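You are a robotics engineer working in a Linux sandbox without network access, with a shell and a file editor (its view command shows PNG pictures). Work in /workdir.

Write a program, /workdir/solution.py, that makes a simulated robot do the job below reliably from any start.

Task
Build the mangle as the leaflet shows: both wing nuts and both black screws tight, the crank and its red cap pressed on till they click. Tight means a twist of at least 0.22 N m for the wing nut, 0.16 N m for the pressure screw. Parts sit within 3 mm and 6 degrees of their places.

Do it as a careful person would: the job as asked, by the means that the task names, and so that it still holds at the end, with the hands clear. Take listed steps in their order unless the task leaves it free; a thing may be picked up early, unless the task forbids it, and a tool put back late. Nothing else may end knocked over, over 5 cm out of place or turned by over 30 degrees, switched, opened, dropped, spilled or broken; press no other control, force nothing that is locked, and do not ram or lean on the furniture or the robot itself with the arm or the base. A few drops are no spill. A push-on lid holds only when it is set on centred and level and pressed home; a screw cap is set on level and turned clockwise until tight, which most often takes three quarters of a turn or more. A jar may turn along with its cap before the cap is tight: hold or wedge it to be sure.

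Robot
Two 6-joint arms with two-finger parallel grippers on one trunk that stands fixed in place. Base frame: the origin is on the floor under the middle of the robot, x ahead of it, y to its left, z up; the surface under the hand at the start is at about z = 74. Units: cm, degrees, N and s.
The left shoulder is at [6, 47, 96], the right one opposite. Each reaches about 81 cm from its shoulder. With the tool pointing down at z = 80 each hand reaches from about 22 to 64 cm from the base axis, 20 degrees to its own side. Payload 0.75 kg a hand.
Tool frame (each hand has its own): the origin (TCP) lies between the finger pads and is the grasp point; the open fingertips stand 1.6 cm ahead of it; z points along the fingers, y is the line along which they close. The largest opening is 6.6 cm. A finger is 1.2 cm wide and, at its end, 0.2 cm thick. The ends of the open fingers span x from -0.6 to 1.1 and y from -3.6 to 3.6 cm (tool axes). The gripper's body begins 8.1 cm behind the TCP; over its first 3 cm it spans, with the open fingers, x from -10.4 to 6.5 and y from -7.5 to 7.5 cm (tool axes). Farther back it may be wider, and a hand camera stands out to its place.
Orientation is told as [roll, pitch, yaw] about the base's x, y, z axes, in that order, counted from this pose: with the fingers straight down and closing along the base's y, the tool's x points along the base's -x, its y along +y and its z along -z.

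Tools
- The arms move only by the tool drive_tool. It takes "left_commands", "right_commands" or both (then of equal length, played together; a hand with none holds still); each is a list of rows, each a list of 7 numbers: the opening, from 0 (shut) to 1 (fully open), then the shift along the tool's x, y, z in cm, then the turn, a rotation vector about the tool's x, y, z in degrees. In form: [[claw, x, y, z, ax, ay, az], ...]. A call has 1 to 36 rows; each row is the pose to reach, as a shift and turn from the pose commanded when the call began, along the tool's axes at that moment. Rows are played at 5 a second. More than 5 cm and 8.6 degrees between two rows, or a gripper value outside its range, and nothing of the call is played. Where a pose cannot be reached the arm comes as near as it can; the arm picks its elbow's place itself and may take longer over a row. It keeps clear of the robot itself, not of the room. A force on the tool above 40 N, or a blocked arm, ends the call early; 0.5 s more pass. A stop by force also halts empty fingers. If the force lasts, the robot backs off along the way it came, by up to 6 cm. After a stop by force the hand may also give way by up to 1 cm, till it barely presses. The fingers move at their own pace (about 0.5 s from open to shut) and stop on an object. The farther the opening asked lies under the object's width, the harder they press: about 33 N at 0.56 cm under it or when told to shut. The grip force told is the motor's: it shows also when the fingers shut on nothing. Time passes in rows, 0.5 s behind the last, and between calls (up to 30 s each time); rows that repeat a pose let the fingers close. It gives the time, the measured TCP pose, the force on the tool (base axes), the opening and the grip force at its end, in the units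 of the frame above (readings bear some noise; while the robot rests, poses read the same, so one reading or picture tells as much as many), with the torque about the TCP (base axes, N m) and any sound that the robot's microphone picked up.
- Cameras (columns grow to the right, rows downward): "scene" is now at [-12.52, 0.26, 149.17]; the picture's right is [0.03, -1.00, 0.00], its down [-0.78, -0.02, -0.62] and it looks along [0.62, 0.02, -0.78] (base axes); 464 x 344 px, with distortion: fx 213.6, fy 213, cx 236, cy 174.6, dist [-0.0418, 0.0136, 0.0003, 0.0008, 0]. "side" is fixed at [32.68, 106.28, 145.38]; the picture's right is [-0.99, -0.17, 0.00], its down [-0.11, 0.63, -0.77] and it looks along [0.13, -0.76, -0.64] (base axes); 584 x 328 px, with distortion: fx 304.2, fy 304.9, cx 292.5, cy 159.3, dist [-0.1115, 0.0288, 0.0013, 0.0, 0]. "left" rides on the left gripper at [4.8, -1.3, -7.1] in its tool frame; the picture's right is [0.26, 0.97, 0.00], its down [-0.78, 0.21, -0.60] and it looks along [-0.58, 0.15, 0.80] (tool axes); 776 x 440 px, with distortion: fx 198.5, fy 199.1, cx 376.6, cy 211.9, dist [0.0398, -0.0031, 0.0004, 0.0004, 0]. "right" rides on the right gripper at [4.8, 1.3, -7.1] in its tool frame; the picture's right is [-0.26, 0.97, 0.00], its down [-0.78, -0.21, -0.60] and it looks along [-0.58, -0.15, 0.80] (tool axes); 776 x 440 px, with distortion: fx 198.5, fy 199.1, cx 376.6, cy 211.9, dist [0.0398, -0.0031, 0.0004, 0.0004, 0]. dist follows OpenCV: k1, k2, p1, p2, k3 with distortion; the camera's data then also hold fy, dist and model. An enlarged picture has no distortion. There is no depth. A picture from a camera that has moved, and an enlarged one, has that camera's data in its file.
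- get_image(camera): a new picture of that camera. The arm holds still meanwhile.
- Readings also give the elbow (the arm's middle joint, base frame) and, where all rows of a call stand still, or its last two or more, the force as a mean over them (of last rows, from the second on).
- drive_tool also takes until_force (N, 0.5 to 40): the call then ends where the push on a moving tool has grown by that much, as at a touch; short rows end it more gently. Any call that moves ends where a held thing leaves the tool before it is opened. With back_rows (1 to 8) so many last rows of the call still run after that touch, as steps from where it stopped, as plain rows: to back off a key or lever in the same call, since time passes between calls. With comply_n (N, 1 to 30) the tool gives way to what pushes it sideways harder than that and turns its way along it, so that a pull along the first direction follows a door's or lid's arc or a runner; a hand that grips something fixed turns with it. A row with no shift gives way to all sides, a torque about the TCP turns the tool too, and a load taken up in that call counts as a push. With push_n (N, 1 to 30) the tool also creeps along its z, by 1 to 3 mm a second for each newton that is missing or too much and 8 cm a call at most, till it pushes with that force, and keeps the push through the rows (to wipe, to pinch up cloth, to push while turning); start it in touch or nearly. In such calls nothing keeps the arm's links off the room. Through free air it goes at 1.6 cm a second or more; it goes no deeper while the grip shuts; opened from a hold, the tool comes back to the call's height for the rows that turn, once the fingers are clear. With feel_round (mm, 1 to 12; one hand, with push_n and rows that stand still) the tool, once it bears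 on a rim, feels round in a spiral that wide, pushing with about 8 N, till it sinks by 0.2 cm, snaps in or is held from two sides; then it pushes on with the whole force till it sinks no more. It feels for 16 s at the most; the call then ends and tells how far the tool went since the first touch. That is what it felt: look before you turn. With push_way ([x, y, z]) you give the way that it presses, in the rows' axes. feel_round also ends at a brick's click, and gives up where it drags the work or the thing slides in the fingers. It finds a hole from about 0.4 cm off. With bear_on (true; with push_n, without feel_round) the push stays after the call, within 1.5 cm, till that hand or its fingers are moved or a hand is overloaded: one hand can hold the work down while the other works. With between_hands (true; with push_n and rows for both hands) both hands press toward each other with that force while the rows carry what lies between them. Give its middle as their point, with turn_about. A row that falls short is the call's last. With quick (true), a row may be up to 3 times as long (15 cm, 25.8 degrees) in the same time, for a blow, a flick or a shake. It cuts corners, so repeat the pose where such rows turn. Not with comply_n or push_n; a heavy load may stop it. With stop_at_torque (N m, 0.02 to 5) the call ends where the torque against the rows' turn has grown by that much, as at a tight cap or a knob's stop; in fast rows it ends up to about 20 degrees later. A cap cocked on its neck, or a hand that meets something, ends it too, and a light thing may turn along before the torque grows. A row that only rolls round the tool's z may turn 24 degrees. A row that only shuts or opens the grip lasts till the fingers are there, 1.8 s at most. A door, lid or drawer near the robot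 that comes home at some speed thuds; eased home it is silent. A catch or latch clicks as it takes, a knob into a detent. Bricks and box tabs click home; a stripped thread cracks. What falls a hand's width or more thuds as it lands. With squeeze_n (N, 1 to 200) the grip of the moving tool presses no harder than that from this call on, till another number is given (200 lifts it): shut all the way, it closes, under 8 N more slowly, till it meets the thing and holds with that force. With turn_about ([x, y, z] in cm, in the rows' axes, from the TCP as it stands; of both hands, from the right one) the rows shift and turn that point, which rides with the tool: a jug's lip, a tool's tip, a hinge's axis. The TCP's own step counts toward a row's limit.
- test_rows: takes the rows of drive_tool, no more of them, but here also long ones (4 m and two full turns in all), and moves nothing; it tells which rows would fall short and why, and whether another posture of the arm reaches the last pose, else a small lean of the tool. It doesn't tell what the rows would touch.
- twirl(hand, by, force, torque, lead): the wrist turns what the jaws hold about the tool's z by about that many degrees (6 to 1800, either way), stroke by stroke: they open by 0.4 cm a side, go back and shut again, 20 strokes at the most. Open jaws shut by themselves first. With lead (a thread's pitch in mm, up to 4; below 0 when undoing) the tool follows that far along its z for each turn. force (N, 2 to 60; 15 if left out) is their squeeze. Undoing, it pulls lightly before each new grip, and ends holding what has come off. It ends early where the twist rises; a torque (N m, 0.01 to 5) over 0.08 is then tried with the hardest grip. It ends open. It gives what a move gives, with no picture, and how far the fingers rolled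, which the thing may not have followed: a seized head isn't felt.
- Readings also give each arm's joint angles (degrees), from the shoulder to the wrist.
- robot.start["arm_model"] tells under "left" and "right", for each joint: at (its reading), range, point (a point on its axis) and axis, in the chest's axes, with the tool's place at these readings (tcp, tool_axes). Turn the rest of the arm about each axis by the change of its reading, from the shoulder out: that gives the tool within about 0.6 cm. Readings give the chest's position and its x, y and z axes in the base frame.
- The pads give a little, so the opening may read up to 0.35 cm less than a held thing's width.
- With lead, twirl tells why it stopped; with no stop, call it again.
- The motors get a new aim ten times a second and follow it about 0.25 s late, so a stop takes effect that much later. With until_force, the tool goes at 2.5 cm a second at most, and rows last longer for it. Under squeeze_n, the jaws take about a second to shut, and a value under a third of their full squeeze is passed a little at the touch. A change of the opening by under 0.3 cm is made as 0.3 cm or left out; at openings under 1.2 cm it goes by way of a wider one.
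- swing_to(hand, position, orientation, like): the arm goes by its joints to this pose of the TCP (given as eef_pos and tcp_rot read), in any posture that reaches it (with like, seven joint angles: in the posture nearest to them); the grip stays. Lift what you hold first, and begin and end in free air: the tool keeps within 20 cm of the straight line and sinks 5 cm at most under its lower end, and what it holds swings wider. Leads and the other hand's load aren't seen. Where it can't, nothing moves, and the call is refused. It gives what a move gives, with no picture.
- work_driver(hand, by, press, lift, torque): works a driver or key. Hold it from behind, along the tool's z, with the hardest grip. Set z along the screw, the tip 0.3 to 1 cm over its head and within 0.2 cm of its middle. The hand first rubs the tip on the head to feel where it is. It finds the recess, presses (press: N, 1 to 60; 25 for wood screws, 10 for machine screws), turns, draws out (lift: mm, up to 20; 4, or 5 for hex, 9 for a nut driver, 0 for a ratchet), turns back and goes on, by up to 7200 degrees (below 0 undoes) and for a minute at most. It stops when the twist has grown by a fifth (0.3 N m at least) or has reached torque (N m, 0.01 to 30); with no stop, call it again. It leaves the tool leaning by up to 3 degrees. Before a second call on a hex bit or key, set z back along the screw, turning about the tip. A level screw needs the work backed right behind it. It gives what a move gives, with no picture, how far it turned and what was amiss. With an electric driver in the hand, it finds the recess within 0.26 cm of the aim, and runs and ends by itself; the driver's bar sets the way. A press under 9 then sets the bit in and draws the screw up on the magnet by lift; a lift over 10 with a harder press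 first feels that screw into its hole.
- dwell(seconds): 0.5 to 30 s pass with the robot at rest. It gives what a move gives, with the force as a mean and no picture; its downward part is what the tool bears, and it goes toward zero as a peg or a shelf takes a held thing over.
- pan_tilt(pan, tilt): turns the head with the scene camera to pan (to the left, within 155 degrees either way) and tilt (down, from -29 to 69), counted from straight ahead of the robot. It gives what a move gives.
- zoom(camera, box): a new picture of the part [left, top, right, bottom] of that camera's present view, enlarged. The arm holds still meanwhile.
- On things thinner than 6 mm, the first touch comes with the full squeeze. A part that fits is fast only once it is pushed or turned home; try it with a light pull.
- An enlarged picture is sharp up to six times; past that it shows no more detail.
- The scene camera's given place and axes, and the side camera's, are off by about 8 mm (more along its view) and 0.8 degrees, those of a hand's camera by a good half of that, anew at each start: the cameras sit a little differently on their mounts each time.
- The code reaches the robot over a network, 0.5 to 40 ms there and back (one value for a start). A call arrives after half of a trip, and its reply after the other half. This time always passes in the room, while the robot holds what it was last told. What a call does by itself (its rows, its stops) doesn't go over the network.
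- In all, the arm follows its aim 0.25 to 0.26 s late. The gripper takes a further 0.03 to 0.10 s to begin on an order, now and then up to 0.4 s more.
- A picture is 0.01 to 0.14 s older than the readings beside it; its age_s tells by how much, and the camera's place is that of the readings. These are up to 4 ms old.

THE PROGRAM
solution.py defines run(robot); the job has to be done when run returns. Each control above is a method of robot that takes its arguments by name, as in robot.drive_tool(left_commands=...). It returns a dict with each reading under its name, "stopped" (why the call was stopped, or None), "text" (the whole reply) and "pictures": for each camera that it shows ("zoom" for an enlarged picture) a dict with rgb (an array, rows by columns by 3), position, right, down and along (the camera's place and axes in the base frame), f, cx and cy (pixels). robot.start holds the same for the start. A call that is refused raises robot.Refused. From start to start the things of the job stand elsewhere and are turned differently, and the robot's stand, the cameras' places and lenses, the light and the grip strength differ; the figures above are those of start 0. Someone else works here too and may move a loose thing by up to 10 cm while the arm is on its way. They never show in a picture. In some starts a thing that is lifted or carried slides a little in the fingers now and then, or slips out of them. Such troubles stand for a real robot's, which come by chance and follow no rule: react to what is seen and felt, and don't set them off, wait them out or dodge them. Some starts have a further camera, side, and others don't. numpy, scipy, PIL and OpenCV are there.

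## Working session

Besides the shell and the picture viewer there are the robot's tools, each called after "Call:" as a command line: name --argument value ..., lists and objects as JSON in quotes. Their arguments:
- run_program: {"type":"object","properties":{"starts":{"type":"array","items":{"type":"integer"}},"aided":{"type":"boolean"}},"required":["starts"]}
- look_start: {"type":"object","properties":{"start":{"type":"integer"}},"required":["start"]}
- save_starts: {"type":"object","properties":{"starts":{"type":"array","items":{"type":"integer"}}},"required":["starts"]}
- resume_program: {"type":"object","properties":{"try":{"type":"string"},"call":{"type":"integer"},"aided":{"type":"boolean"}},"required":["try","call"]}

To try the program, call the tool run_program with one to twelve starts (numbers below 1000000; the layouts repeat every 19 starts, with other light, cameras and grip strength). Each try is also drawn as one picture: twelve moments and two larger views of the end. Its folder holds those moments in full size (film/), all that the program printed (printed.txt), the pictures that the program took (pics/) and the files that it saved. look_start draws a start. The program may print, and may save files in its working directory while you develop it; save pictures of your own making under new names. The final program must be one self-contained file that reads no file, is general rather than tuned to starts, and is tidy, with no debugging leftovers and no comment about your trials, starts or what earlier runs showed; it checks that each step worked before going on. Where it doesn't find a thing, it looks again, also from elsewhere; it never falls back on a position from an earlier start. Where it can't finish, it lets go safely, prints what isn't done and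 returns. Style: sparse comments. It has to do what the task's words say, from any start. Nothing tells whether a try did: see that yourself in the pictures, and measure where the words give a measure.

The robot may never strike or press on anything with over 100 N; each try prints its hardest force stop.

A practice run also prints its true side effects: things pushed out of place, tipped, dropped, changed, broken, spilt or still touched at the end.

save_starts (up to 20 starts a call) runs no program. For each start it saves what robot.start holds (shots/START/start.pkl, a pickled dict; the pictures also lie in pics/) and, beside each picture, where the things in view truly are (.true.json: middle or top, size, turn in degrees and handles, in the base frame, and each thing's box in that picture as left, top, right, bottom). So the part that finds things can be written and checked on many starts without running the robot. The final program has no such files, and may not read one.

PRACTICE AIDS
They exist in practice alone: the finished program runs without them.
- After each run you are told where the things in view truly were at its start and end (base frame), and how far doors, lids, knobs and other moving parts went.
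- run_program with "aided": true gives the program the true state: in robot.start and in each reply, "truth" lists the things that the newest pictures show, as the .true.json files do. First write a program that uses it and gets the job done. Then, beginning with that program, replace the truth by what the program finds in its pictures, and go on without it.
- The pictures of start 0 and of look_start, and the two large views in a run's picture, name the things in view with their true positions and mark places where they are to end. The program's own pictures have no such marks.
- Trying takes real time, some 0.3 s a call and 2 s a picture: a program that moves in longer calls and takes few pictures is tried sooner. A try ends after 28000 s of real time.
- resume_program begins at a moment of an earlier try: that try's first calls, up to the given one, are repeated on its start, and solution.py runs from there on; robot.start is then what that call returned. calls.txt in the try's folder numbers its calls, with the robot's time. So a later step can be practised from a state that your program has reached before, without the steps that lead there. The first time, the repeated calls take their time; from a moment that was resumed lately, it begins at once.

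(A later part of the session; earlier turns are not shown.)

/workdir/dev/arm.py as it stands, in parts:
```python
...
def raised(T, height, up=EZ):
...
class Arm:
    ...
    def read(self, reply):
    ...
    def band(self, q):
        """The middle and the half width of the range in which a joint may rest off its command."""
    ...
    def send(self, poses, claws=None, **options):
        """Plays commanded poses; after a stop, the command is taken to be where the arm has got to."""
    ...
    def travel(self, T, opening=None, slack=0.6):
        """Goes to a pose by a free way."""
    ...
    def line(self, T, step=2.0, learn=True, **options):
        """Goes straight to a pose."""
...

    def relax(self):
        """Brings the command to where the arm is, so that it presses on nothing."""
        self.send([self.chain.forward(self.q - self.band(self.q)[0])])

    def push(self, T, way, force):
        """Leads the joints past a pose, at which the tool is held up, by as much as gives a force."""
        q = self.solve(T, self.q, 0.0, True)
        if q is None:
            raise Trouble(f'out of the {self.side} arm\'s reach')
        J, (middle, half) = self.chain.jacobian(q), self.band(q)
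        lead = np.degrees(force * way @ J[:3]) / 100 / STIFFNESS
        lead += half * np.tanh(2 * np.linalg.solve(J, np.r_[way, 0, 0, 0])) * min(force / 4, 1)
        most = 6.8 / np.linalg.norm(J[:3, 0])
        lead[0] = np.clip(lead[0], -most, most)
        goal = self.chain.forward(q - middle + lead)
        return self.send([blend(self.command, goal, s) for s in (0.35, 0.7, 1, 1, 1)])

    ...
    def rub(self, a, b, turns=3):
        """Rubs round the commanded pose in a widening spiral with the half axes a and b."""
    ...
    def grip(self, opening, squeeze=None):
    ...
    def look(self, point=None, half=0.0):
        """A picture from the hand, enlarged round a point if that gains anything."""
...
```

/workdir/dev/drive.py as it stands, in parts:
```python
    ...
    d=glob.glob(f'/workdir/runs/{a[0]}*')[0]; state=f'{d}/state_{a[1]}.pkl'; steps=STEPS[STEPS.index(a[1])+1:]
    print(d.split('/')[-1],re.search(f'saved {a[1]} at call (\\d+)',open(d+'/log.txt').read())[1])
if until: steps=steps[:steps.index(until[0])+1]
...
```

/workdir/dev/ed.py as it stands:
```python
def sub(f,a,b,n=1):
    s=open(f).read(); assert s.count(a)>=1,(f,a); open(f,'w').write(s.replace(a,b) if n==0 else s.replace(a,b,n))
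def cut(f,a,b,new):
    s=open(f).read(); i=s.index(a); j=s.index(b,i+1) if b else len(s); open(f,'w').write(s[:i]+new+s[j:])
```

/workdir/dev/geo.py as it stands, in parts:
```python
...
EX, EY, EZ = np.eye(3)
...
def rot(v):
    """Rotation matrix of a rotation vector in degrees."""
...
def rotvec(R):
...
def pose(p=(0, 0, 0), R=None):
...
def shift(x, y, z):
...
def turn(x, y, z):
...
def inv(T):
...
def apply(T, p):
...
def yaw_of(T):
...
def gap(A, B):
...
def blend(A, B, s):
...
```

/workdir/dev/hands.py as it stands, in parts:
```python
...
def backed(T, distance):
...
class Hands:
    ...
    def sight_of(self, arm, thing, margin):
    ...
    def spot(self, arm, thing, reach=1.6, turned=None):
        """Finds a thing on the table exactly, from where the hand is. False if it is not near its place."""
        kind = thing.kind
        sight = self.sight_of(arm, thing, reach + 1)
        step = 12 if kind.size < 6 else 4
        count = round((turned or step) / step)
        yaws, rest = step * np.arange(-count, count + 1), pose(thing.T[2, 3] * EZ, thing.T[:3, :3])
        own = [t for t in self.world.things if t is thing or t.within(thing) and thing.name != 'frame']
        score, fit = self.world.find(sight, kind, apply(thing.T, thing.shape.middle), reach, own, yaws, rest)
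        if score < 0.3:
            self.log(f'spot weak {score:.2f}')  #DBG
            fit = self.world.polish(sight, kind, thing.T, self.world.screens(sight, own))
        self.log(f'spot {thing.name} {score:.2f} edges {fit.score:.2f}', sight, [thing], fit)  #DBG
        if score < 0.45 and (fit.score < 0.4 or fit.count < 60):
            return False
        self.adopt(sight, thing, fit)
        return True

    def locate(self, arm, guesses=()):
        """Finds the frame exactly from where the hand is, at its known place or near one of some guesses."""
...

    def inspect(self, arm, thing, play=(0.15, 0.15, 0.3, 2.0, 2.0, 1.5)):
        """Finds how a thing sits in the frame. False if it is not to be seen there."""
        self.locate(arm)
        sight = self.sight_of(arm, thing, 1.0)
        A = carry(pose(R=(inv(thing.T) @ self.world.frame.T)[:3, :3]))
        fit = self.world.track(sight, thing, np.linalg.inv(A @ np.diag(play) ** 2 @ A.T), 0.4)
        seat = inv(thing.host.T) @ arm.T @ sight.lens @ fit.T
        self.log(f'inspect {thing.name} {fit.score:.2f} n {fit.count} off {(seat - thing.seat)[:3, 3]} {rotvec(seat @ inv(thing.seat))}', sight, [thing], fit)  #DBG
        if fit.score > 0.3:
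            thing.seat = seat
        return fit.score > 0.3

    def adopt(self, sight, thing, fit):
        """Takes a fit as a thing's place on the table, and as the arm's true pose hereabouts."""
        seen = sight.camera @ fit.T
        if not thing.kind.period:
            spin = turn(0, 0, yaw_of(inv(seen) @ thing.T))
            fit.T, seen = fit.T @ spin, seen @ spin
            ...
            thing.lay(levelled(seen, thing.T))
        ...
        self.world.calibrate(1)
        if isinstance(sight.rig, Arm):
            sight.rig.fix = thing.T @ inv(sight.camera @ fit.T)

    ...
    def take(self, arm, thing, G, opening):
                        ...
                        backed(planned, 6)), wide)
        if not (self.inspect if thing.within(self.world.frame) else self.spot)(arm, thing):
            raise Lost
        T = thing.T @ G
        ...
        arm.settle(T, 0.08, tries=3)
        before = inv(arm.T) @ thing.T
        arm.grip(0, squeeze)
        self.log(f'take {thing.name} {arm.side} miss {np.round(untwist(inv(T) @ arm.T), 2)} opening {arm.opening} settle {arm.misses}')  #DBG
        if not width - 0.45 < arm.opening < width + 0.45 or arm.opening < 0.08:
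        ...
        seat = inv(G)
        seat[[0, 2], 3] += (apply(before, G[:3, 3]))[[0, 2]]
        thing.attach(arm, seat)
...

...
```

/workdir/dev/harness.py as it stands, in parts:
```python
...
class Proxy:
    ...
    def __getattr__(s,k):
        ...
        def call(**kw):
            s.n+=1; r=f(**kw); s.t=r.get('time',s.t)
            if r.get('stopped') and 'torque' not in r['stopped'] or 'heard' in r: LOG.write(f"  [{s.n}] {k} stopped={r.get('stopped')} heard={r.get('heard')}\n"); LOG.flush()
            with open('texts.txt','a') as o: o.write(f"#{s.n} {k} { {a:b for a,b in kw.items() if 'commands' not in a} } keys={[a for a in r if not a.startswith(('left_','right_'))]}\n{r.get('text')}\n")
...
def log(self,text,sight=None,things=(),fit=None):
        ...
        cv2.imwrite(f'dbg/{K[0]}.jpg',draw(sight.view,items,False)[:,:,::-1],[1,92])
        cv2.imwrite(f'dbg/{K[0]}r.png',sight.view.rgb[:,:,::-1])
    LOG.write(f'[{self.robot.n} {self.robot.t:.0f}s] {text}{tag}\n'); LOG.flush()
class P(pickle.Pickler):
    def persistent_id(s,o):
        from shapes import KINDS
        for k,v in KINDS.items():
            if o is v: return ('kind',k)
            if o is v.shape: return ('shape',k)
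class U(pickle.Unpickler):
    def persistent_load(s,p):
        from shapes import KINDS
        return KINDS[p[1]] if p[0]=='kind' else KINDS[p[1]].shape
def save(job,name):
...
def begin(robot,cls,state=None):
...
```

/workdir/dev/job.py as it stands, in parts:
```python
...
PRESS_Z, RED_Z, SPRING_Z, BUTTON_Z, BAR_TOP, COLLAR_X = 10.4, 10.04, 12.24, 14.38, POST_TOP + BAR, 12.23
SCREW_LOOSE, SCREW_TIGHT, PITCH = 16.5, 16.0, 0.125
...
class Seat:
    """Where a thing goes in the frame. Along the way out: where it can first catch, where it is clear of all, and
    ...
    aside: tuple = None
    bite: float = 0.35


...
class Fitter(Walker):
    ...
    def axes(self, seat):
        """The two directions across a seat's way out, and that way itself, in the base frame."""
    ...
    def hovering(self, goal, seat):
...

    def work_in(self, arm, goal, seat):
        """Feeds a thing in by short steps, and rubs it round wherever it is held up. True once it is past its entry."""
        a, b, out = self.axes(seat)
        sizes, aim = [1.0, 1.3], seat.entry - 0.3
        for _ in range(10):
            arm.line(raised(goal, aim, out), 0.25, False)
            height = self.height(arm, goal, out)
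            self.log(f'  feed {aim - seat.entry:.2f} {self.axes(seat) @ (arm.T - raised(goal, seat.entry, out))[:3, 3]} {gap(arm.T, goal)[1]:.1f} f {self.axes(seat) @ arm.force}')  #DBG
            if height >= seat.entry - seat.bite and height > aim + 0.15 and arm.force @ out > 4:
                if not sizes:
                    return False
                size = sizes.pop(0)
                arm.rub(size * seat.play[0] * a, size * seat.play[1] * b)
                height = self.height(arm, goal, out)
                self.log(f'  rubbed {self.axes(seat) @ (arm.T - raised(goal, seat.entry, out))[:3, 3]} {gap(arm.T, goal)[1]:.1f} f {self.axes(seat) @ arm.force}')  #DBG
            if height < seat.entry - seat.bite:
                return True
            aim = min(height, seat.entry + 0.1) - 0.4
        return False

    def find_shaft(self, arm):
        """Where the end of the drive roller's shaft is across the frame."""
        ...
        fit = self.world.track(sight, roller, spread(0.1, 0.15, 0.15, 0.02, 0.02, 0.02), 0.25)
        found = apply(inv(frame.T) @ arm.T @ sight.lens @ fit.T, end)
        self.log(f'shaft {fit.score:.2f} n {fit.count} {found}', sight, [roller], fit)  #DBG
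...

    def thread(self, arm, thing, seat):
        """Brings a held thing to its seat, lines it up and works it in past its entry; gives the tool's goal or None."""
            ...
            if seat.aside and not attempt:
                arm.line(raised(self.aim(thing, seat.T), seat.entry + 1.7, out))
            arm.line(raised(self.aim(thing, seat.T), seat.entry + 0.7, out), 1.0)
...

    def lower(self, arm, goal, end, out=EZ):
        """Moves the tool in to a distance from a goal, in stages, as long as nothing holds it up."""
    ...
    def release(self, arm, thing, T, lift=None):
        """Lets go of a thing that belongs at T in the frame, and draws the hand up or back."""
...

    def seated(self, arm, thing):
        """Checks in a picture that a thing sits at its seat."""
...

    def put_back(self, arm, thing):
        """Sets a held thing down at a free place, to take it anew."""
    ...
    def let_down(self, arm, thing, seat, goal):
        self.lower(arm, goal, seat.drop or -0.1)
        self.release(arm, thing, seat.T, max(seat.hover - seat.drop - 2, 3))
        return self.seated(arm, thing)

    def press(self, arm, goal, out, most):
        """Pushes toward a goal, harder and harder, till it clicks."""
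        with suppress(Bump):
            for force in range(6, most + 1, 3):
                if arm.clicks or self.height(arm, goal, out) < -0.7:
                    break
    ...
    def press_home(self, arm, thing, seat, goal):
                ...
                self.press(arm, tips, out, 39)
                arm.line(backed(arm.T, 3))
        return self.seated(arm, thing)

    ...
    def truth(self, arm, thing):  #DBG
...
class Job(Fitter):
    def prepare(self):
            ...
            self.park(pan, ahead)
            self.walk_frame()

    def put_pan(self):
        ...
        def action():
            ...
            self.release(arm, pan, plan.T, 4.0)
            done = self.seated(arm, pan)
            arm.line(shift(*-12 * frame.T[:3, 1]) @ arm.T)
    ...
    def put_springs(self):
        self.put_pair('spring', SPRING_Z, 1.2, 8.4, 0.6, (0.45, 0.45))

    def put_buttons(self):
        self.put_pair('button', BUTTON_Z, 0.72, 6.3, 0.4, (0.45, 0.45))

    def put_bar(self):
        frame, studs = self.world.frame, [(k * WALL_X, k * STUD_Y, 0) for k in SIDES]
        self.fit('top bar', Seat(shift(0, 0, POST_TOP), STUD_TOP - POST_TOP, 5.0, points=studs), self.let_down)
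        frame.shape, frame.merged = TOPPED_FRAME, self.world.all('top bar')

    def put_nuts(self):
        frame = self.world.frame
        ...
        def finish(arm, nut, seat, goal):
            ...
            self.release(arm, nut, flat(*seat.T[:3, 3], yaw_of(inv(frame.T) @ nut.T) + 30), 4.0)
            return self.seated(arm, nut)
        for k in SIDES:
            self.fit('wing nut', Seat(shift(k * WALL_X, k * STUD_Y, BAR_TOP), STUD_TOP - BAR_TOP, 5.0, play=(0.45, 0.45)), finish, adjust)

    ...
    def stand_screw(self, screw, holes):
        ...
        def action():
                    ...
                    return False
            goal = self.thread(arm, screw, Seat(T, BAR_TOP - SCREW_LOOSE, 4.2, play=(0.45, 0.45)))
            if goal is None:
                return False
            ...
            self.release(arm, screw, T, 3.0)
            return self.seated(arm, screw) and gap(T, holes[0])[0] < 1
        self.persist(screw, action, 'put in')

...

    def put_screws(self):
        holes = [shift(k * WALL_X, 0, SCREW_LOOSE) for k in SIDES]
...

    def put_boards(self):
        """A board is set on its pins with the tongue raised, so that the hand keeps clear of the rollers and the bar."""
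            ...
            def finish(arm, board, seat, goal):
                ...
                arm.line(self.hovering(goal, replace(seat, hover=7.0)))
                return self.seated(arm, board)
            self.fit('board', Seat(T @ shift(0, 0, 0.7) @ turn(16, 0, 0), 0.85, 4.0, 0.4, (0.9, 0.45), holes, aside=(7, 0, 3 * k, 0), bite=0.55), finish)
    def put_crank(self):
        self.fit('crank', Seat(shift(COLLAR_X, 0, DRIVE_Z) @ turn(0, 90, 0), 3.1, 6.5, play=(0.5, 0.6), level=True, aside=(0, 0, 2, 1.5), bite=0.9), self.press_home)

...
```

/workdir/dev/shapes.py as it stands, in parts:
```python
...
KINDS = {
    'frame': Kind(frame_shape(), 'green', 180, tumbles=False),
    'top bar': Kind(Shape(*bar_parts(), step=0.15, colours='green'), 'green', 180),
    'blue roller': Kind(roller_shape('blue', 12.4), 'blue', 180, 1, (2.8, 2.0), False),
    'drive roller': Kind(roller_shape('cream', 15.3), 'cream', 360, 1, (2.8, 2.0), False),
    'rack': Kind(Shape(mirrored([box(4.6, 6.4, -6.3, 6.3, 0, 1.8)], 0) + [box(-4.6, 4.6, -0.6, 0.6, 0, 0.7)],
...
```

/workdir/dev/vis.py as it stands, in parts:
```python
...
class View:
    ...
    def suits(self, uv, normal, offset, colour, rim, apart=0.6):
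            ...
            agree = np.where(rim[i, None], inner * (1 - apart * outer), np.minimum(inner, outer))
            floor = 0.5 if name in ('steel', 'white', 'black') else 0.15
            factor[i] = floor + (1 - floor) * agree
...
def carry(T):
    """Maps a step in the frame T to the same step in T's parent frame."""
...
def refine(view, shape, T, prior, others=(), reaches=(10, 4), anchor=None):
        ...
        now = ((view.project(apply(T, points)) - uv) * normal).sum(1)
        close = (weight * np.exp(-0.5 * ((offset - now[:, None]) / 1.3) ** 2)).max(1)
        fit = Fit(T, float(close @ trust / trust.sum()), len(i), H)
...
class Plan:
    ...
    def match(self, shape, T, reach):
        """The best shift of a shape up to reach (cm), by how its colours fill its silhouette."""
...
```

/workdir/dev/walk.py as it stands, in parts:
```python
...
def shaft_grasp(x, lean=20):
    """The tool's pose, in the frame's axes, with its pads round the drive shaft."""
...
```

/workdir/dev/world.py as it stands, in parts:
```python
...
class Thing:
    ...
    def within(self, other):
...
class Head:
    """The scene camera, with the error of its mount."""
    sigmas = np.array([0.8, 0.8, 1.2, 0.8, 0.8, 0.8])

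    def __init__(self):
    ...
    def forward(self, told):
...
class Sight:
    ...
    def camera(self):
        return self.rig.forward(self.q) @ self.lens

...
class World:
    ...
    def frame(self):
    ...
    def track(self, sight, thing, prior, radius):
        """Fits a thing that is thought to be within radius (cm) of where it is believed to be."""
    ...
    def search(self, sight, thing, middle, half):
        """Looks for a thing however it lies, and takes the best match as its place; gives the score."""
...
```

View /workdir/pics/a.png

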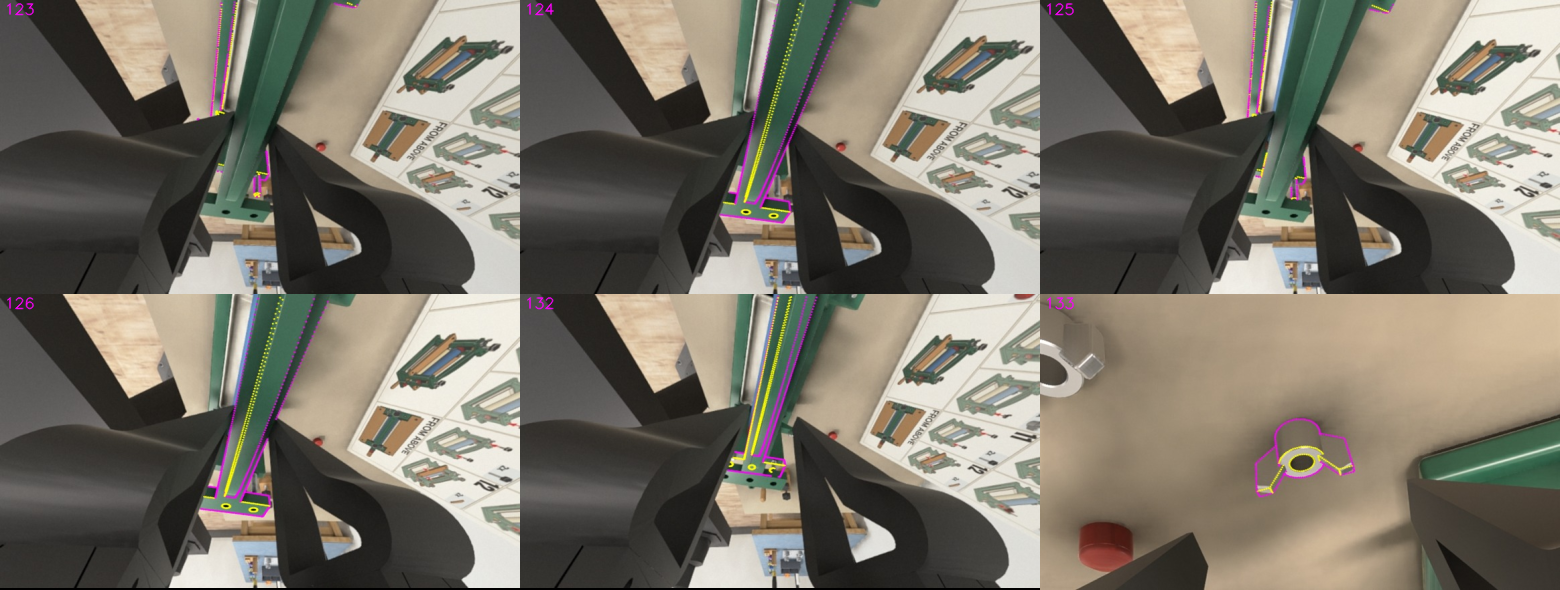

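```bash
cd /workdir/dev; python - <<'E'
from ed import *
sub('world.py',"        return self.rig.forward(self.q) @ self.lens","        return self.rig.fix @ self.rig.forward(self.q) @ self.lens")
sub('world.py',"    sigmas = np.array([0.8, 0.8, 1.2, 0.8, 0.8, 0.8])\n","    sigmas, fix = np.array([0.8, 0.8, 1.2, 0.8, 0.8, 0.8]), np.eye(4)\n")
sub('hands.py',"""        if isinstance(sight.rig, Arm):
            sight.rig.fix = thing.T @ inv(sight.camera @ fit.T)""","""        sight.rig.fix = thing.T @ inv(sight.camera @ fit.T) @ sight.rig.fix""")
sub('vis.py',"/ 1.3) ** 2)).max(1)","/ np.hypot(1.3, 0.8 * rough)[:, None]) ** 2)).max(1)")
sub('vis.py',"floor = 0.5 if name in ('steel', 'white', 'black') else 0.15","floor = {'steel': 0.6, 'white': 0.5, 'black': 0.5, 'brass': 0.35}.get(name, 0.15)")
sub('hands.py',"""        if score < 0.45 and (fit.score < 0.4 or fit.count < 60):
            return False
""","""        expected = gap(sight.camera @ fit.T, thing.T)[0] < 0.6
        if score < 0.45 and (fit.score < (0.27 if expected else 0.4) or fit.count < 60):
            return False
""")
sub('hands.py',"""        before = inv(arm.T) @ thing.T
        arm.grip(0, squeeze)
""","""        arm.grip(0, squeeze)
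""")
sub('hands.py',"(apply(before, G[:3, 3]))[[0, 2]]","(inv(arm.T) @ T)[[0, 2], 3]")
cut('hands.py',"    def inspect(self","    def adopt(self",'''    def inspect(self, arm, thing, guesses=()):
        """Finds how a thing sits in the frame: near its known place, or near one of some guesses. Gives the score."""
        self.locate(arm)
        known = thing.seat
        sight = self.sight_of(arm, thing, 1.0 + max([gap(known, T)[0] + 1 for T in guesses], default=0))
        tries = []
        for thing.seat in [known, *guesses]:
            A = carry(pose(R=(inv(thing.T) @ self.world.frame.T)[:3, :3]))
            play = np.array([0.15, 0.15, 0.3, 2.0, 2.0, 1.5]) * (1 if thing.seat is known else 3)
            tries.append(self.world.track(sight, thing, np.linalg.inv(A @ np.diag(play) ** 2 @ A.T), 3 * play[0]))
        fit = max(tries, key=lambda f: f.score * min(f.count / 60, 1) + 0.08 * (f is tries[0]))
        seat, thing.seat = inv(thing.host.T) @ sight.camera @ fit.T, known
        self.log(f'inspect {thing.name} {fit.score:.2f} n {fit.count} off {(seat - thing.seat)[:3, 3]} {rotvec(seat @ inv(thing.seat))} of {np.array([f.score for f in tries])}', sight, [thing], fit)  #DBG
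        if fit.score > 0.3:
            thing.seat = seat
        return fit.score

''')
sub('hands.py',"        if not (self.inspect if thing.within(self.world.frame) else self.spot)(arm, thing):\n","        if not (self.inspect(arm, thing) > 0.3 if thing.within(self.world.frame) else self.spot(arm, thing)):\n")

cut('job.py',"    def work_in(self","    def find_shaft",'''    def work_in(self, arm, goal, seat):
        """Feeds a thing in by short steps, and rubs it round wherever it is held up. True once it is past its entry."""
        a, b, out = self.axes(seat)
        sizes, aim = [1.0, 1.3], seat.entry - 0.3
        for _ in range(12):
            arm.line(raised(goal, aim, out), 0.25, False)
            height = self.height(arm, goal, out)
            self.log(f'  feed {aim - seat.entry:.2f} {self.axes(seat) @ (arm.T - raised(goal, seat.entry, out))[:3, 3]} {gap(arm.T, goal)[1]:.1f} f {self.axes(seat) @ arm.force}')  #DBG
            if height >= seat.entry - seat.bite and height > aim + (0.17 if arm.force @ out > 4 else 0.33):
                if not sizes:
                    return False
                size = sizes.pop(0)
                arm.rub(size * seat.play[0] * a, size * seat.play[1] * b)
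                height = self.height(arm, goal, out)
                self.log(f'  rubbed {self.axes(seat) @ (arm.T - raised(goal, seat.entry, out))[:3, 3]} {gap(arm.T, goal)[1]:.1f} f {self.axes(seat) @ arm.force}')  #DBG
            if height < seat.entry - seat.bite:
                return True
            aim = min(height, seat.entry + 0.1) - 0.4
        return False

''')
sub('job.py',"apply(inv(frame.T) @ arm.T @ sight.lens @ fit.T, end)","apply(inv(frame.T) @ sight.camera @ fit.T, end)")
cut('job.py',"    def seated(self","    def put_back",'''    def seated(self, arm, thing, seat, turns=(0,)):
        """Checks in pictures that a thing sits at its seat; where it does not, finds how it lies."""
        T, out = thing.seat, EX if seat.level else EZ
        period = thing.kind.period if len(turns) > 1 else 0
        perches = [pose(h * out) @ T for h in np.linspace(0, seat.entry, 2 + int(seat.entry / 1.5))]
        for guesses in ([T @ turn(0, 0, a) for a in turns[1:]], [P @ turn(0, 0, a) for P in perches for a in turns]):
            score = self.inspect(arm, thing, guesses)
            found = thing.seat @ turn(0, 0, yaw_of(inv(thing.seat) @ T) if period or not thing.kind.period else 0)
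            off = np.abs(apply(found, thing.shape.vertices) - apply(T, thing.shape.vertices)).max()
            self.truth(arm, thing)  #DBG
            self.log(f'seated {thing.name} {score:.2f} off {off:.2f}')  #DBG
            if score > (0.3 if len(guesses) >= len(turns) else 0.38) and off < 0.65:
                thing.seat = pose(T[:3, 3], thing.seat[:3, :3]) if period else T
                return True
            if len(guesses) < len(turns):
                thing.seat = T
        if score <= 0.3:
            raise Lost
        return False

''')
sub('job.py',"""        self.lower(arm, goal, seat.drop or -0.1)
        self.release(arm, thing, seat.T, max(seat.hover - seat.drop - 2, 3))
        return self.seated(arm, thing)
""","""        self.lower(arm, goal, seat.drop or -0.1)
        if self.height(arm, goal) > seat.drop + 0.8:
            arm.line(raised(goal, seat.hover))
            return False
        self.release(arm, thing, seat.T, max(seat.hover - seat.drop - 2, 3))
        if seat.aside:
            arm.line(self.hovering(goal, replace(seat, hover=seat.hover + 2)))
        return self.seated(arm, thing, seat)
""")
sub('job.py',"""                arm.line(backed(arm.T, 3))
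        return self.seated(arm, thing)""","""                arm.line(backed(arm.T, 3))
        return self.seated(arm, thing, seat)""")
sub('job.py',"done = self.seated(arm, pan)","done = self.seated(arm, pan, plan)")
sub('job.py',"return self.seated(arm, nut)","return self.seated(arm, nut, seat, (0, -20, 20))")
sub('job.py',"""            goal = self.thread(arm, screw, Seat(T, BAR_TOP - SCREW_LOOSE, 4.2, play=(0.45, 0.45)))
""","""            seat = Seat(T, BAR_TOP - SCREW_LOOSE, 4.2, play=(0.45, 0.45), bite=0.7)
            goal = self.thread(arm, screw, seat)
""")
sub('job.py',"return self.seated(arm, screw) and gap","return self.seated(arm, screw, seat, (0, -20, 20)) and gap")
sub('job.py',"            return self.seated(arm, screw)\n","            return self.seated(arm, screw, Seat(screw.seat, 0.5, 4.0), (0, -20, 20))\n")
sub('job.py',"return self.seated(arm, board)","return self.seated(arm, board, seat)")
sub('job.py',"    bite: float = 0.35","    bite: float = 0.9")
sub('job.py',"SPRING_Z, 1.2, 8.4, 0.6, (0.45, 0.45))","SPRING_Z, 1.2, 8.4, 0.6, (0.45, 0.45), bite=0.55)")
sub('job.py',"BUTTON_Z, 0.72, 6.3, 0.4, (0.45, 0.45))","BUTTON_Z, 0.72, 6.3, 0.4, (0.45, 0.45), bite=0.4)")
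sub('job.py',"5.0, play=(0.45, 0.45)), finish, adjust)","5.0, play=(0.45, 0.45), bite=0.7), finish, adjust)")
sub('job.py',"5.0, points=studs), self.let_down)","6.0, points=studs, aside=(7, 0, -6.5, 0)), self.let_down)")
sub('job.py',", bite=0.9), self.press_home","), self.press_home")
sub('job.py',"""                arm.line(raised(self.aim(thing, seat.T), seat.entry + 1.7, out))""","""                arm.line(raised(self.aim(thing, seat.T), seat.entry + 2.2, out))""")

sub('harness.py',"""        cv2.imwrite(f'dbg/{K[0]}r.png',sight.view.rgb[:,:,::-1])
""","""        cv2.imwrite(f'dbg/{K[0]}r.png',sight.view.rgb[:,:,::-1])
        v=sight.view
        P(open(f'dbg/{K[0]}.pkl','wb')).dump(dict(text=text,view={k:getattr(v,k,None) for k in ('f','c','dist','told','tint','level')},camera=sight.camera,lens=sight.lens,items=items,names=[t.name for t in things],priors=[back@t.T for t in things]))
""")
sub('harness.py',"""            if o is v.shape: return ('shape',k)
""","""            if o is v.shape: return ('shape',k)
        import shapes
        for i,v in enumerate(shapes.FINGERS+[shapes.TOPPED_FRAME]):
            if o is v: return ('other',i)
""")
sub('harness.py',"        return KINDS[p[1]] if p[0]=='kind'","        import shapes\n        if p[0]=='other': return (shapes.FINGERS+[shapes.TOPPED_FRAME])[p[1]]\n        return KINDS[p[1]] if p[0]=='kind'")
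sub('harness.py',"    def persistent_id(s,o):\n","    def persistent_id(s,o):\n        if type(o).__name__ not in ('Kind','Shape'): return None\n")
E
cat > an.py <<'E'
# an.py RUNPREFIX... : one line for each part, with all that is unusual
import sys,glob,re
import numpy as np
def vec(s): return np.array([float(x) for x in s.split()])
for pre in sys.argv[1:]:
  for d in sorted(glob.glob(f'/workdir/runs/{pre}*')):
    print('=====',d.split('/')[-1]); out=''
    for l in open(d+'/log.txt'):
        m=re.match(r'\[(\d+) (\d+)s\] +(.*)',l)
        if not m:
            if 'stopped=' in l: out+=' {'+re.sub(r'drive_tool|stopped=None|heard=None| +',' ',l.strip())[:70]+'}'
            elif 'Trouble:' in l or 'Error' in l: out+='\n'+l.strip()
            continue
        n,t,x=m.groups(); tag=(re.findall(r'<\d+>',x) or [''])[0]; V=[vec(v) for v in re.findall(r'\[([-\d. e]+)\]',x)]; num=re.findall(r'(?<![\d.\[-])\d\.\d\d(?![\d\]])',re.sub(r'\[.*?\]','',x))
        w=x.split()[0]
        if w in('fetch','shift','carry'):
            x=re.sub(r' lean 0| height 0.0| bearing| lean','',x).replace(' height ',' h'); x=re.sub(r' to \[.*\] ?\S*','',x)
            out+=f'\n{n} '+x.replace('fetch ','')
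        elif w=='spot':
            if 'weak' not in x and max(map(float,num))<0.5: out+=f' spot{num}{tag}'.replace("'",'')
        elif w=='take':
            if np.abs(V[0][:3]).max()>0.3: out+=f' miss{V[0][:3]}'
        elif w=='holds':
            s=[float(a) for a in num]; v=V[1] if s[1]>s[0]+0.06 else V[0]
            if max(s)<0.4 or np.abs(v[:3]).max()>0.2 or np.abs(v[3:]).max()>2.5: out+=f' holds{max(s)}{v[[0,2,4]]}{tag}'
        elif w=='locate':
            if 'failed' in x or float(num[0])<0.4 or np.abs(V[0][:3]).max()>0.25: out+=' '+re.sub(r' fix.*','',x)+(str(V[0][:3]) if V else '')+tag
        elif w=='rubbed': out+=f' rub{V[0][2]}'
        elif w=='seated': out+=f' S{num[0]}/{num[1] if len(num)>1 else x.split()[-1]}{last if float(num[0])<0.45 or len(num)<2 or float(num[1])>0.45 else ""}'
        elif w=='inspect': last=tag
        elif w=='walk': out+=f'\n{n} '+re.sub(r' +',' ',x) if 'walk' not in out[-120:] else ' w'+re.search(r'reach (\S+)',x)[1]
        elif w=='turns': out+=' '+x[:11]
        elif w=='push': out+=f' p{x.split()[1]}'
        elif w=='shaft': out+=f' shaft{num[0]}{V[0][1:]}'
        elif w=='===':
            if x.split()[2] in('prepare','put_pan','walk_frame','put_red','put_buttons','put_bar','put_nuts','put_screws','put_boards','put_cap'): out+=f' ={x.split()[2]}@{x.split()[-1]}'
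        elif w in('recover','search','back','note'): out+=' |'+re.sub(r' +',' ',x)[:70]
    print(re.sub(r'\[ +','[',re.sub(r' +',' ',out)).strip())
E
python an.py 048_start2 | head -40; python -c "import job"
```

```text
===== 048_start2
29 shift top bar by left =prepare@44
44 shift pan by right 35
47 shift pan by right 35
62 pan 15 =put_pan@87
87 walk [54.66 20.43 -93.99] reach -6.5 goal [42. 20.43 -105. ] 3.9 w-4.7 w1.9 w3.5 =walk_frame@123
123 brass h5.2 miss[0.08 0.36 -0.04]
150 brass 12 h3.8
158 brass 12 h3.8 spot[0.00, 0.00]<33> |recover brass bearing near [34.56 -3.97 74. ] |search brass bearing 0.45 [34. 2.55 74. ] [0. 0. 1.] |search brass bearing 0.42 [33.97 2.56 74. ] [0. 0. 1.] <34>
164 brass 12 h3.8 miss[-0.13 -0.12 0.43] holds0.59[0.21 -0.37 1.02]<37>
192 drive roller 19
220 blue roller 15 locate 0.36 n 274[0.03 0.06 0.04]<50>
245 shift red by right 35
260 red h0.4 miss[0.19 0.09 0.34] holds0.65[-0.19 -0.4 -0.05]<60>
286 red 12 h0.4 =put_red@316
316 shift spring by right holds0.52[-0.28 -0.14 -3.77]<73>
331 spring
356 shift spring by right
372 spring miss[0.29 -0.05 0.48] holds0.57[-0.28 -0.24 -2.26]<85> holds0.5[-0.29 0.29 0.4 ]<87>
398 button 24 miss[0.33 0.09 0.07] holds0.59[0.08 -0.02 -2.87]<94> rub-0.16 rub-0.21 rub-0.2 rub-0.22 rub-0.19 rub-0.19 rub-0.14 rub-0.15
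471 button rub-0.73
495 button 24 rub-0.11 rub-0.14 rub-0.21 rub-0.23 rub-0.17 rub-0.19 holds0.54[0.01 0.06 -3. ]<119> rub-0.78 =put_buttons@550
550 top bar rub-0.17 rub-0.2 rub-0.25 rub-0.3 rub-0.3 rub-0.37 locate 0.39 n 755[-0.04 -0.01 -0.01]<131> =put_bar@611
611 shift wing nut by right 35 spot[0.35, 0.40]<133> |recover wing nut near [49.24 2.93 74. ] |search wing nut 0.40 [49.22 2.9 74. ] [-0. -0. 1.] |search wing nut 0.35 [49.25 2.91 74. ] [0. 0. 1.] <134> |search wing nut 0.60 [49.41 2.88 74. ] [0. -0. 1.] |search wing nut 0.55 [49.39 2.85 74. ] [0. 0. 1.] <135>
621 shift wing nut by right 24 spot[0.37, 0.40]<136> |recover wing nut near [49.39 2.85 74. ] |search wing nut 0.39 [49.21 2.91 74. ] [0. -0. 1.] |search wing nut 0.35 [49.23 2.9 74. ] [0. -0. 1.] <137> |search wing nut 0.60 [49.43 2.88 74. ] [0. -0. 1.] |search wing nut 0.56 [49.41 2.84 74. ] [-0. -0. 1.] <138>
630 shift wing nut by right 35 spot[0.35, 0.40]<139> |recover wing nut near [49.41 2.84 74. ] |search wing nut 0.39 [49.22 2.94 74. ] [-0. -0. 1.] |search wing nut 0.35 [49.24 2.94 74. ] [0. 0. 1.] <140> |search wing nut 0.61 [49.41 2.92 74. ] [0. 0. 1.] |search wing nut 0.55 [49.39 2.85 74. ] [-0. -0. 1.] <141>
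639 shift wing nut by right 24 spot[0.37, 0.40]<142> holds0.38[0.01 0. -0.02]<143>
654 wing nut locate failed 0.28 n 791 <145><145> |recover frame near [42.3 20.53 74. ] |search frame 0.16 [42.3 20.53 74. ] [-0. 0. 1.] |search frame 0.17 [42.3 20.53 74. ] [-0. 0. 1.] |search frame 0.18 [42.31 20.6 74. ] [0. -0. 1.] |search frame 0.17 [42.31 20.6 74. ] [0. -0. 1.] |search frame 0.20 [42.31 20.6 74. ] [0. -0. 1.]
world.Trouble: lost the frame
```

```bash
cd /workdir/dev; grep " take " ../runs/048_start2/log.txt | cut -c1-140; python - <<'E'
import re
t=open('/workdir/runs/048_start2/texts.txt').read()
calls={int(m[0]):m[1] for m in re.findall(r'^#(\d+) (.*?)(?=^#\d|\Z)',t,re.S|re.M)}
L=open('/workdir/runs/048_start2/log.txt').read()
for m in re.finditer(r'\[(\d+) \d+s\] take (.*) left miss \[ *(\S+) +(\S+) +(\S+)',L):
    if abs(float(m[5]))>0.3:
        n=int(m[1]); print(m[2])
        for k in range(n-3,n+1):
            c=calls[k]; g=lambda key:(re.search(key+r': (.*)',c) or [0,''])[1]
            print(' ',k,c.split()[0],g('time'),g('left_eef_pos'),g('left_joint angles'),g('left_ft_force'))
E
```

```text
[36 69s] take top bar left miss [ 0.04  0.02  0.03  0.03  0.06 -0.09] opening 2.57 settle [0.13, 0.04]
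[54 97s] take pan right miss [-0.09 -0.11 -0.    0.32  0.01 -0.65] opening 0.22 settle [0.32, 0.08]
[72 130s] take pan left miss [-0.07  0.17  0.01 -0.19 -0.29  0.13] opening 0.22 settle [0.14, 0.04]
[130 206s] take brass bearing left miss [ 0.08  0.36 -0.04 -0.54  0.26  0.06] opening 2.32 settle [0.15, 0.07]
[156 237s] take brass bearing left miss [-0.12 -0.03  0.03  0.02 -0.08 -0.13] opening 0.05 settle [0.16, 0.03]
[171 256s] take brass bearing left miss [-0.13 -0.12  0.43  0.2  -0.53  0.21] opening 2.32 settle [0.31, 0.23, 0.12]
[203 292s] take drive roller left miss [-0.28 -0.   -0.22 -0.01 -0.3   0.23] opening 3.92 settle [0.18, 0.14, 0.22, 0.21]
[229 325s] take blue roller left miss [ 0.04  0.04  0.06 -0.08 -0.04  0.01] opening 3.9 settle [0.17, 0.11, 0.04]
[253 357s] take red bearing right miss [-0.1  -0.08 -0.04  0.1  -0.04  0.13] opening 3.71 settle [0.27, 0.09]
[267 384s] take red bearing left miss [ 0.19  0.09  0.34  0.01  0.52 -0.12] opening 2.3 settle [0.35, 0.08]
[294 412s] take red bearing left miss [0.06 0.07 0.01 0.12 0.1  0.  ] opening 2.27 settle [0.38, 0.2, 0.11]
[324 443s] take spring right miss [ 0.22 -0.02  0.11 -0.18  0.42  0.78] opening 1.91 settle [0.14, 0.05]
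[340 465s] take spring left miss [ 0.26  0.03  0.25  0.03  0.48 -0.18] opening 1.92 settle [0.12, 0.14, 0.17, 0.28]
[365 491s] take spring right miss [ 0.04  0.14 -0.03 -0.4  -0.15  0.24] opening 1.92 settle [0.1, 0.18, 0.18, 0.13]
[380 512s] take spring left miss [ 0.29 -0.05  0.48 -0.06  0.69 -0.08] opening 1.92 settle [0.21, 0.13, 0.1]
[406 538s] take button left miss [ 0.33  0.09  0.07 -0.22  0.59  0.08] opening 2.07 settle [0.24, 0.12, 0.2, 0.15]
[479 642s] take button left miss [-0.04  0.04 -0.16 -0.12 -0.17 -0.64] opening 2.07 settle [0.12, 0.14, 0.12]
[502 669s] take button left miss [ 0.05  0.01  0.11  0.16  0.29 -0.24] opening 2.08 settle [0.21, 0.18, 0.08]
[558 753s] take top bar left miss [-0.02 -0.02  0.11 -0.17  0.3  -0.17] opening 2.57 settle [0.2, 0.15, 0.08]
[647 885s] take wing nut right miss [-0.17  0.01  0.02  0.2  -0.09  0.2 ] opening 3.16 settle [0.29, 0.06]
[663 907s] take wing nut left miss [-0.08  0.08 -0.13  0.19 -0.51  0.05] opening 1.5 settle [0.15, 0.19, 0.1]
brass bearing
  168 drive_tool 252.7 [32.78, 2.64, 76.64] [55.5, 55.4, 0.0, 58.4, 9.1, 77.4, -157.4] [-1.7, 2.9, 1.2]
  169 drive_tool 253.6 [32.88, 2.23, 77.14] [55.7, 54.7, 0.0, 58.6, 8.8, 76.6, -157.1] [2.6, -3.2, -0.7]
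  170 drive_tool 254.3 [32.74, 2.34, 76.62] [55.7, 55.1, 0.0, 58.9, 9.2, 76.1, -157.4] [-1.6, 1.4, 1.5]
  171 drive_tool 255.8 [32.7, 2.57, 76.36] [55.6, 55.5, 0.0, 58.8, 9.1, 76.7, -157.5] [-2.8, 3.4, 1.4]
red bearing
  264 drive_tool 380.6 [31.84, -2.43, 79.32] [61.1, 52.7, 0.0, 57.2, 3.8, 70.0, 0.1] [-1.2, 3.6, 0.9]
  265 drive_tool 381.9 [31.97, -2.48, 77.41] [61.1, 54.0, 0.0, 58.4, 3.6, 66.6, 0.3] [0.2, 0.2, 0.5]
  266 drive_tool 382.6 [31.91, -2.34, 76.87] [61.1, 54.5, 0.0, 58.6, 3.6, 66.2, 0.3] [0.0, -0.2, 0.5]
  267 drive_tool 384.1 [31.83, -2.1, 76.49] [61.0, 54.9, 0.0, 58.6, 3.8, 66.6, 0.2] [-2.0, 2.2, 2.1]
spring
  377 drive_tool 509.4 [33.32, -2.36, 77.54] [59.7, 55.4, 0.0, 55.4, 4.0, 68.4, -1.6] [0.7, -0.3, 0.6]
  378 drive_tool 510.1 [33.33, -2.34, 77.21] [59.7, 56.0, 0.0, 55.0, 3.8, 68.6, -1.6] [-1.3, 4.6, 0.1]
  379 drive_tool 510.9 [33.3, -2.36, 76.99] [59.8, 56.0, 0.0, 55.3, 4.0, 68.1, -1.5] [0.8, -0.2, 0.9]
  380 drive_tool 512.5 [33.02, -2.15, 76.65] [59.9, 56.2, 0.0, 55.6, 3.9, 68.3, -1.3] [-0.3, 0.8, 1.6]
```

```bash
cd /workdir/dev; python - <<'E'
from ed import *
sub('hands.py',"""        arm.grip(0, squeeze)
        self.log(f'take""","""        arm.claw = 0.0
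        arm.relax(0.6, squeeze_n=squeeze)
        self.log(f'take""")
cut('arm.py',"    def relax(self","    def push(self",'''    def relax(self, share=1.0, **options):
        """Brings the command toward where the arm is, so that it neither presses nor creeps on."""
        self.send([blend(self.command, self.chain.forward(self.q - self.band(self.q)[0]), share)], **options)

''')
E
python -c "import job"
```

```text
(no output)
```

Call:
run_program --starts '[3,4]'

```text
start 3: the program ran to its end; ended at 1299 s after 957 calls; force stops 0; side effects: mg board0 is still touched; picture: runs/049_start3/film.png
truly, at the start (base frame, cm): mangle frame middle [47.1, 16.1, 83.8], turned -86.0 degrees; drip pan middle [54.2, -18.2, 75.0], turned -91.0 degrees; drive roller middle [45.2, 35.1, 76.8], turned -90.0 degrees; pressure roller middle [43.8, 42.7, 76.8], turned -90.0 degrees; top bar middle [28.8, 18.6, 75.3], turned -90.0 degrees; brass bearing middle [28.5, -1.1, 75.1], turned -116.0 degrees; sliding bearing middle [35.3, -3.8, 75.7], turned -97.0 degrees; coil spring middle [33.9, -17.3, 75.4], turned -64.0 degrees; spring button middle [24.4, -17.7, 74.7], turned -75.0 degrees; feed board middle [48.0, 51.3, 74.5], turned -2.0 degrees; brass bearing middle [28.2, -7.7, 75.1], turned -85.0 degrees; sliding bearing middle [35.5, -9.5, 75.7], turned -72.0 degrees; coil spring middle [29.4, -16.3, 75.4], turned -67.0 degrees; spring button middle [30.3, -26.8, 74.7], turned -63.0 degrees; feed board middle [52.5, 64.6, 74.5], turned -18.0 degrees; wing nut middle [40.1, 0.6, 75.0], turned -9.0 degrees
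truly, at the end (base frame, cm): mangle frame middle [41.4, 16.5, 83.8], turned -106.0 degrees; drip pan middle [41.5, 16.6, 76.6], turned -106.0 degrees; drive roller middle [41.0, 15.3, 80.4], turned 165.0 degrees; pressure roller middle [41.2, 16.4, 84.3], turned 164.0 degrees; top bar middle [41.3, 16.5, 91.9], turned -106.0 degrees; brass bearing middle [44.2, 26.7, 79.7], turned -106.0 degrees; sliding bearing middle [44.2, 26.6, 85.6], turned -106.0 degrees; coil spring middle [38.7, 6.3, 87.5], turned 21.0 degrees; spring button middle [44.6, 26.5, 89.0], turned 3.0 degrees; feed board middle [47.8, 51.3, 78.3], turned -2.0 degrees; brass bearing middle [38.6, 6.5, 79.7], turned -106.0 degrees; sliding bearing middle [38.6, 6.4, 85.6], turned 74.0 degrees; coil spring middle [44.4, 26.5, 87.5], turned 2.0 degrees; spring button middle [38.8, 6.2, 89.0], turned 21.0 degrees; feed board middle [52.5, 64.6, 74.5], turned -18.0 degrees; wing nut middle [41.3, 27.5, 92.8], turned -145.0 degrees
ine 147, in route
    raise Trouble(f'no free way for the {self.side} arm')
world.Trouble: no free way for the left arm

real 1640

start 4: the program ran to its end; ended at 195 s after 121 calls; force stops 0; side effects: mg frame is still touched; picture: runs/049_start4/film.png
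truly, at the start (base frame, cm): mangle frame middle [54.4, 21.8, 83.8], turned -94.0 degrees; drip pan middle [64.5, -14.8, 75.0], turned -90.0 degrees; drive roller middle [53.2, 40.0, 76.8], turned -95.0 degrees; pressure roller middle [52.3, 47.7, 76.8], turned -95.0 degrees; top bar middle [36.6, 20.3, 75.3], turned -84.0 degrees; brass bearing middle [32.1, 2.5, 75.1], turned -102.0 degrees; sliding bearing middle [37.9, 3.7, 75.7], turned -82.0 degrees; coil spring middle [44.6, -7.9, 75.4], turned -87.0 degrees; spring button middle [34.3, -8.2, 74.7], turned -63.0 degrees; feed board middle [47.1, 56.3, 74.5], turned -3.0 degrees; brass bearing middle [32.7, -2.7, 75.1], turned -77.0 degrees; sliding bearing middle [39.5, -1.2, 75.7], turned -90.0 degrees; coil spring middle [40.1, -13.5, 75.4], turned -98.0 degrees; spring button middle [35.7, -12.8, 74.7], turned -68.0 degrees; feed board middle [47.9, 67.3, 74.5], turned 11.0 degrees; wing nut middle [48.8, 0.0, 75.0], turned -18.0 degrees
truly, at the end (base frame, cm): mangle frame middle [46.7, 22.2, 83.8], turned -113.0 degrees; drip pan middle [46.7, 22.3, 76.6], turned -113.0 degrees; drive roller middle [53.2, 40.0, 76.8], turned -95.0 degrees; pressure roller middle [52.3, 47.7, 76.8], turned -95.0 degrees; top bar middle [48.2, 79.6, 75.3], turned 0.0 degrees; brass bearing middle [32.1, 2.5, 75.1], turned -102.0 degrees; sliding bearing middle [37.9, 3.7, 75.7], turned -82.0 degrees; coil spring middle [44.6, -7.9, 75.4], turned -87.0 degrees; spring button middle [34.3, -8.2, 74.7], turned -63.0 degrees; feed board middle [47.1, 56.3, 74.5], turned -3.0 degrees; brass bearing middle [32.7, -2.7, 75.1], turned -77.0 degrees; sliding bearing middle [39.5, -1.2, 75.7], turned -90.0 degrees; coil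 spring middle [40.1, -13.5, 75.4], turned -98.0 degrees; spring button middle [35.7, -12.8, 74.7], turned -68.0 degrees; feed board middle [47.9, 67.3, 74.5], turned 11.0 degrees; wing nut middle [48.8, 0.0, 75.0], turned -18.0 degrees
line 261, in trace
    raise Trouble(f'out of the {self.side} arm\'s reach')
world.Trouble: out of the left arm's reach

real 162
```

```bash
cd /workdir/dev; python an.py 049
```

```text
===== 049_start3
29 shift top bar by left =prepare@46
46 shift pan by right
63 pan 15 locate 0.54 n 734[0.27 -0. -0.1 ]<12> S0.56/0.51<17> =put_pan@88
88 walk [46.65 16.42 -85.49] reach -3.6 goal [36. 17.42 -90. ] 4.3 w0.6 w1.8 w2.2 w2.3 =walk_frame@144
144 brass h5.2 S0.58/0.09
171 brass h4.4 S0.66/0.07
199 drive roller 19 S0.69/0.13
225 blue roller 15 locate 0.34 n 355[0.11 0. 0.03]<48> S0.83/0.38
252 red 24 h0.4 S0.54/0.19
279 shift red by right
295 red h0.4 S0.57/0.21 =put_red@325
325 spring 24 miss[-0.38 -0.01 -0.32] holds0.56[0.26 -0.08 -0.78]<72> S0.70/0.15
348 shift spring by right
358 shift spring by right
373 spring
385 spring S0.60/0.17
409 shift button by right 12
420 shift button by right 12 spot[0.00, 0.00]<89> |recover button near [24.35 -17.6 74. ] |search button 0.82 [29.57 -19.82 74. ] [0. 0. 1.] |search button 0.73 [29.57 -19.83 74. ] [-0. -0. 1.] <90>
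426 shift button by right
439 button S0.52/0.33
462 shift button by right
478 button miss[-0.36 0.12 -0.35] holds0.66[-0. -0.01 3.95]<104> S0.52/0.18 =put_buttons@504
504 top bar rub-0.83 S0.70/0.24 =put_bar@534
534 shift wing nut by right 35
548 wing nut turns 6.146 S0.66/0.07
635 shift wing nut by right 24 miss[0.22 -0.4 -0.09]
653 wing nut rub-1.09 turns 6.109 S0.63/0.13 =put_nuts@742
742 carry by right 24 spot[0.45, 0.47]<133> rub0.87 rub0.09 rub1.07 rub0.06 S0.51/0.07
787 carry by left S0.47/0.19 turns 3.989 locate 0.35 n 705[0. 0. 0.]<153> S0.48/0.31
856 carry by right 24 spot[0.46, 0.49]<155> rub1.02 rub0.29 rub0.75 S0.50/0.05 turns 4.051 S0.34/0.06<166> S0.43/0.16<168> =put_screws@948
948 board h0.2
world.Trouble: no free way for the left arm
===== 049_start4
29 shift top bar by left =prepare@44
44 shift pan by right 35 holds0.31[0. 0.04 -0.55]<11>
60 pan 15 locate 0.59 n 960[0.26 -0.04 0.06]<12> S0.70/0.10 =put_pan@86
86 walk [53.81 22.07 -93.69] reach -5.0 goal [41. 23.07 -100. ] 5.9 w-0.6 w1.0
world.Trouble: out of the left arm's reach
```

```bash
cd /workdir/dev; cat >> harness.py <<'E'

def report(items):
    F=[x for x in items if 'frame' in x['name']]
    if not F: return ''
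    F=F[0]; R=rot((0,0,F['yaw'])); out=[]
    for x in items:
        p=R.T@(np.array(x['centre'])-F['centre'])
        if np.abs(p[:2]).max()<16 and x is not F: out.append(f"{x['name'][:14]} {p[0]:.2f} {p[1]:.2f} {x['centre'][2]-74:.2f} t{x['tilt']}")
    return f"frame {F['centre']} {F['yaw']} | "+' | '.join(out)
E
cat > ../solution.py <<'E'
import sys; sys.path.insert(0,'/workdir/dev')
from job import *
import harness
@harness.guard
def run(robot):
    J=harness.begin(robot,Job,'/workdir/runs/042_start0/state_put_screws.pkl')
    r=robot.get_image(camera='scene'); print(r['truth'][6]); print(harness.report(r['truth']))
    arm=J.right; J.use(arm)
    arm.travel(J.world.frame.T@shaft_grasp(17,35)@shift(-3,0,0),6.6)
    s=J.locate(arm)
    s=arm.look(apply(J.world.frame.T,(11,0,12.8)),4.2); J.log('side',s,[t for t in J.world.things if t.name in IN_SLOTS])
E
./lg 049_start4 | tail -22; ./lg 049_start3 | tail -12
```

```text
[94 161s] towed [-0.56 -1.5 -0.07] f [13.8 12.2 -11.5] 1.58
[97 164s] relaxed [-0.14 -0.16 -0.04] f [-12.2 11.7 14.6] 1.51
[100 166s] locate 0.47 n 728 fix [-0.04 0.1 0.03 0.15 -0. -0.12] <19>
[100 166s] frame [48.19 22.43 -108.36] off the guess [-0.65 1.04 2.51]
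[100 166s] walk [48.19 22.43 -108.36] reach -0.6 goal [41. 23.07 -100. ] 5.9
[102 168s] locate 0.50 n 898 fix [0.04 0.03 -0.02 0.1 -0.08 -0.09] <20>
[105 172s] tow grip 1.4 to [45.89 22.34 -113.05]
[106 174s] towed [-0.78 -0.94 0.3 ] f [14.3 -5.5 -14.3] 1.44
[107 175s] towed [-0.38 -1.17 0.24] f [13.9 0.7 -13.9] 1.51
[108 176s] towed [-0.19 -1.11 0.19] f [11.6 7.3 -17.6] 1.55
[111 178s] relaxed [0.03 -0.09 0.07] f [-8.9 9.3 11.5] 1.48
[114 180s] locate 0.50 n 824 fix [-0. -0.01 0.02 0.09 -0.05 -0.03] <21>
[114 180s] frame [46.25 22.46 -112.44] off the guess [-0.18 0.33 0.61]
[114 180s] walk [46.25 22.46 -112.44] reach 1.0 goal [41. 23.07 -100. ] 5.9
[117 191s] locate 0.50 n 869 fix [0.04 0.01 -0.06 -0.14 -0.01 0.11] <22>
[121 195s] tow grip 1.4 to [41.74 23.32 -98.24]
 harness.py", line 70, in run
 File "solution.py", line 8, in run
 walk.py", line 217, in walk_frame
 walk.py", line 173, in tow
 arm.py", line 261, in trace
world.Trouble: out of the left arm's reach
[951 1292s] spot board 0.70 edges 0.64 <169>
[956 1298s] take board left miss [-0.05 -0.06 0.1 0.15 -0.09 0.11] opening 5.7 settle [0.11, 0.04]
 harness.py", line 70, in run
 File "solution.py", line 8, in run
 job.py", line 471, in put_boards
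 job.py", line 212, in fit
 hands.py", line 436, in persist
 job.py", line 207, in action
 job.py", line 129, in thread
 arm.py", line 239, in travel
 arm.py", line 147, in route
world.Trouble: no free way for the left arm
```

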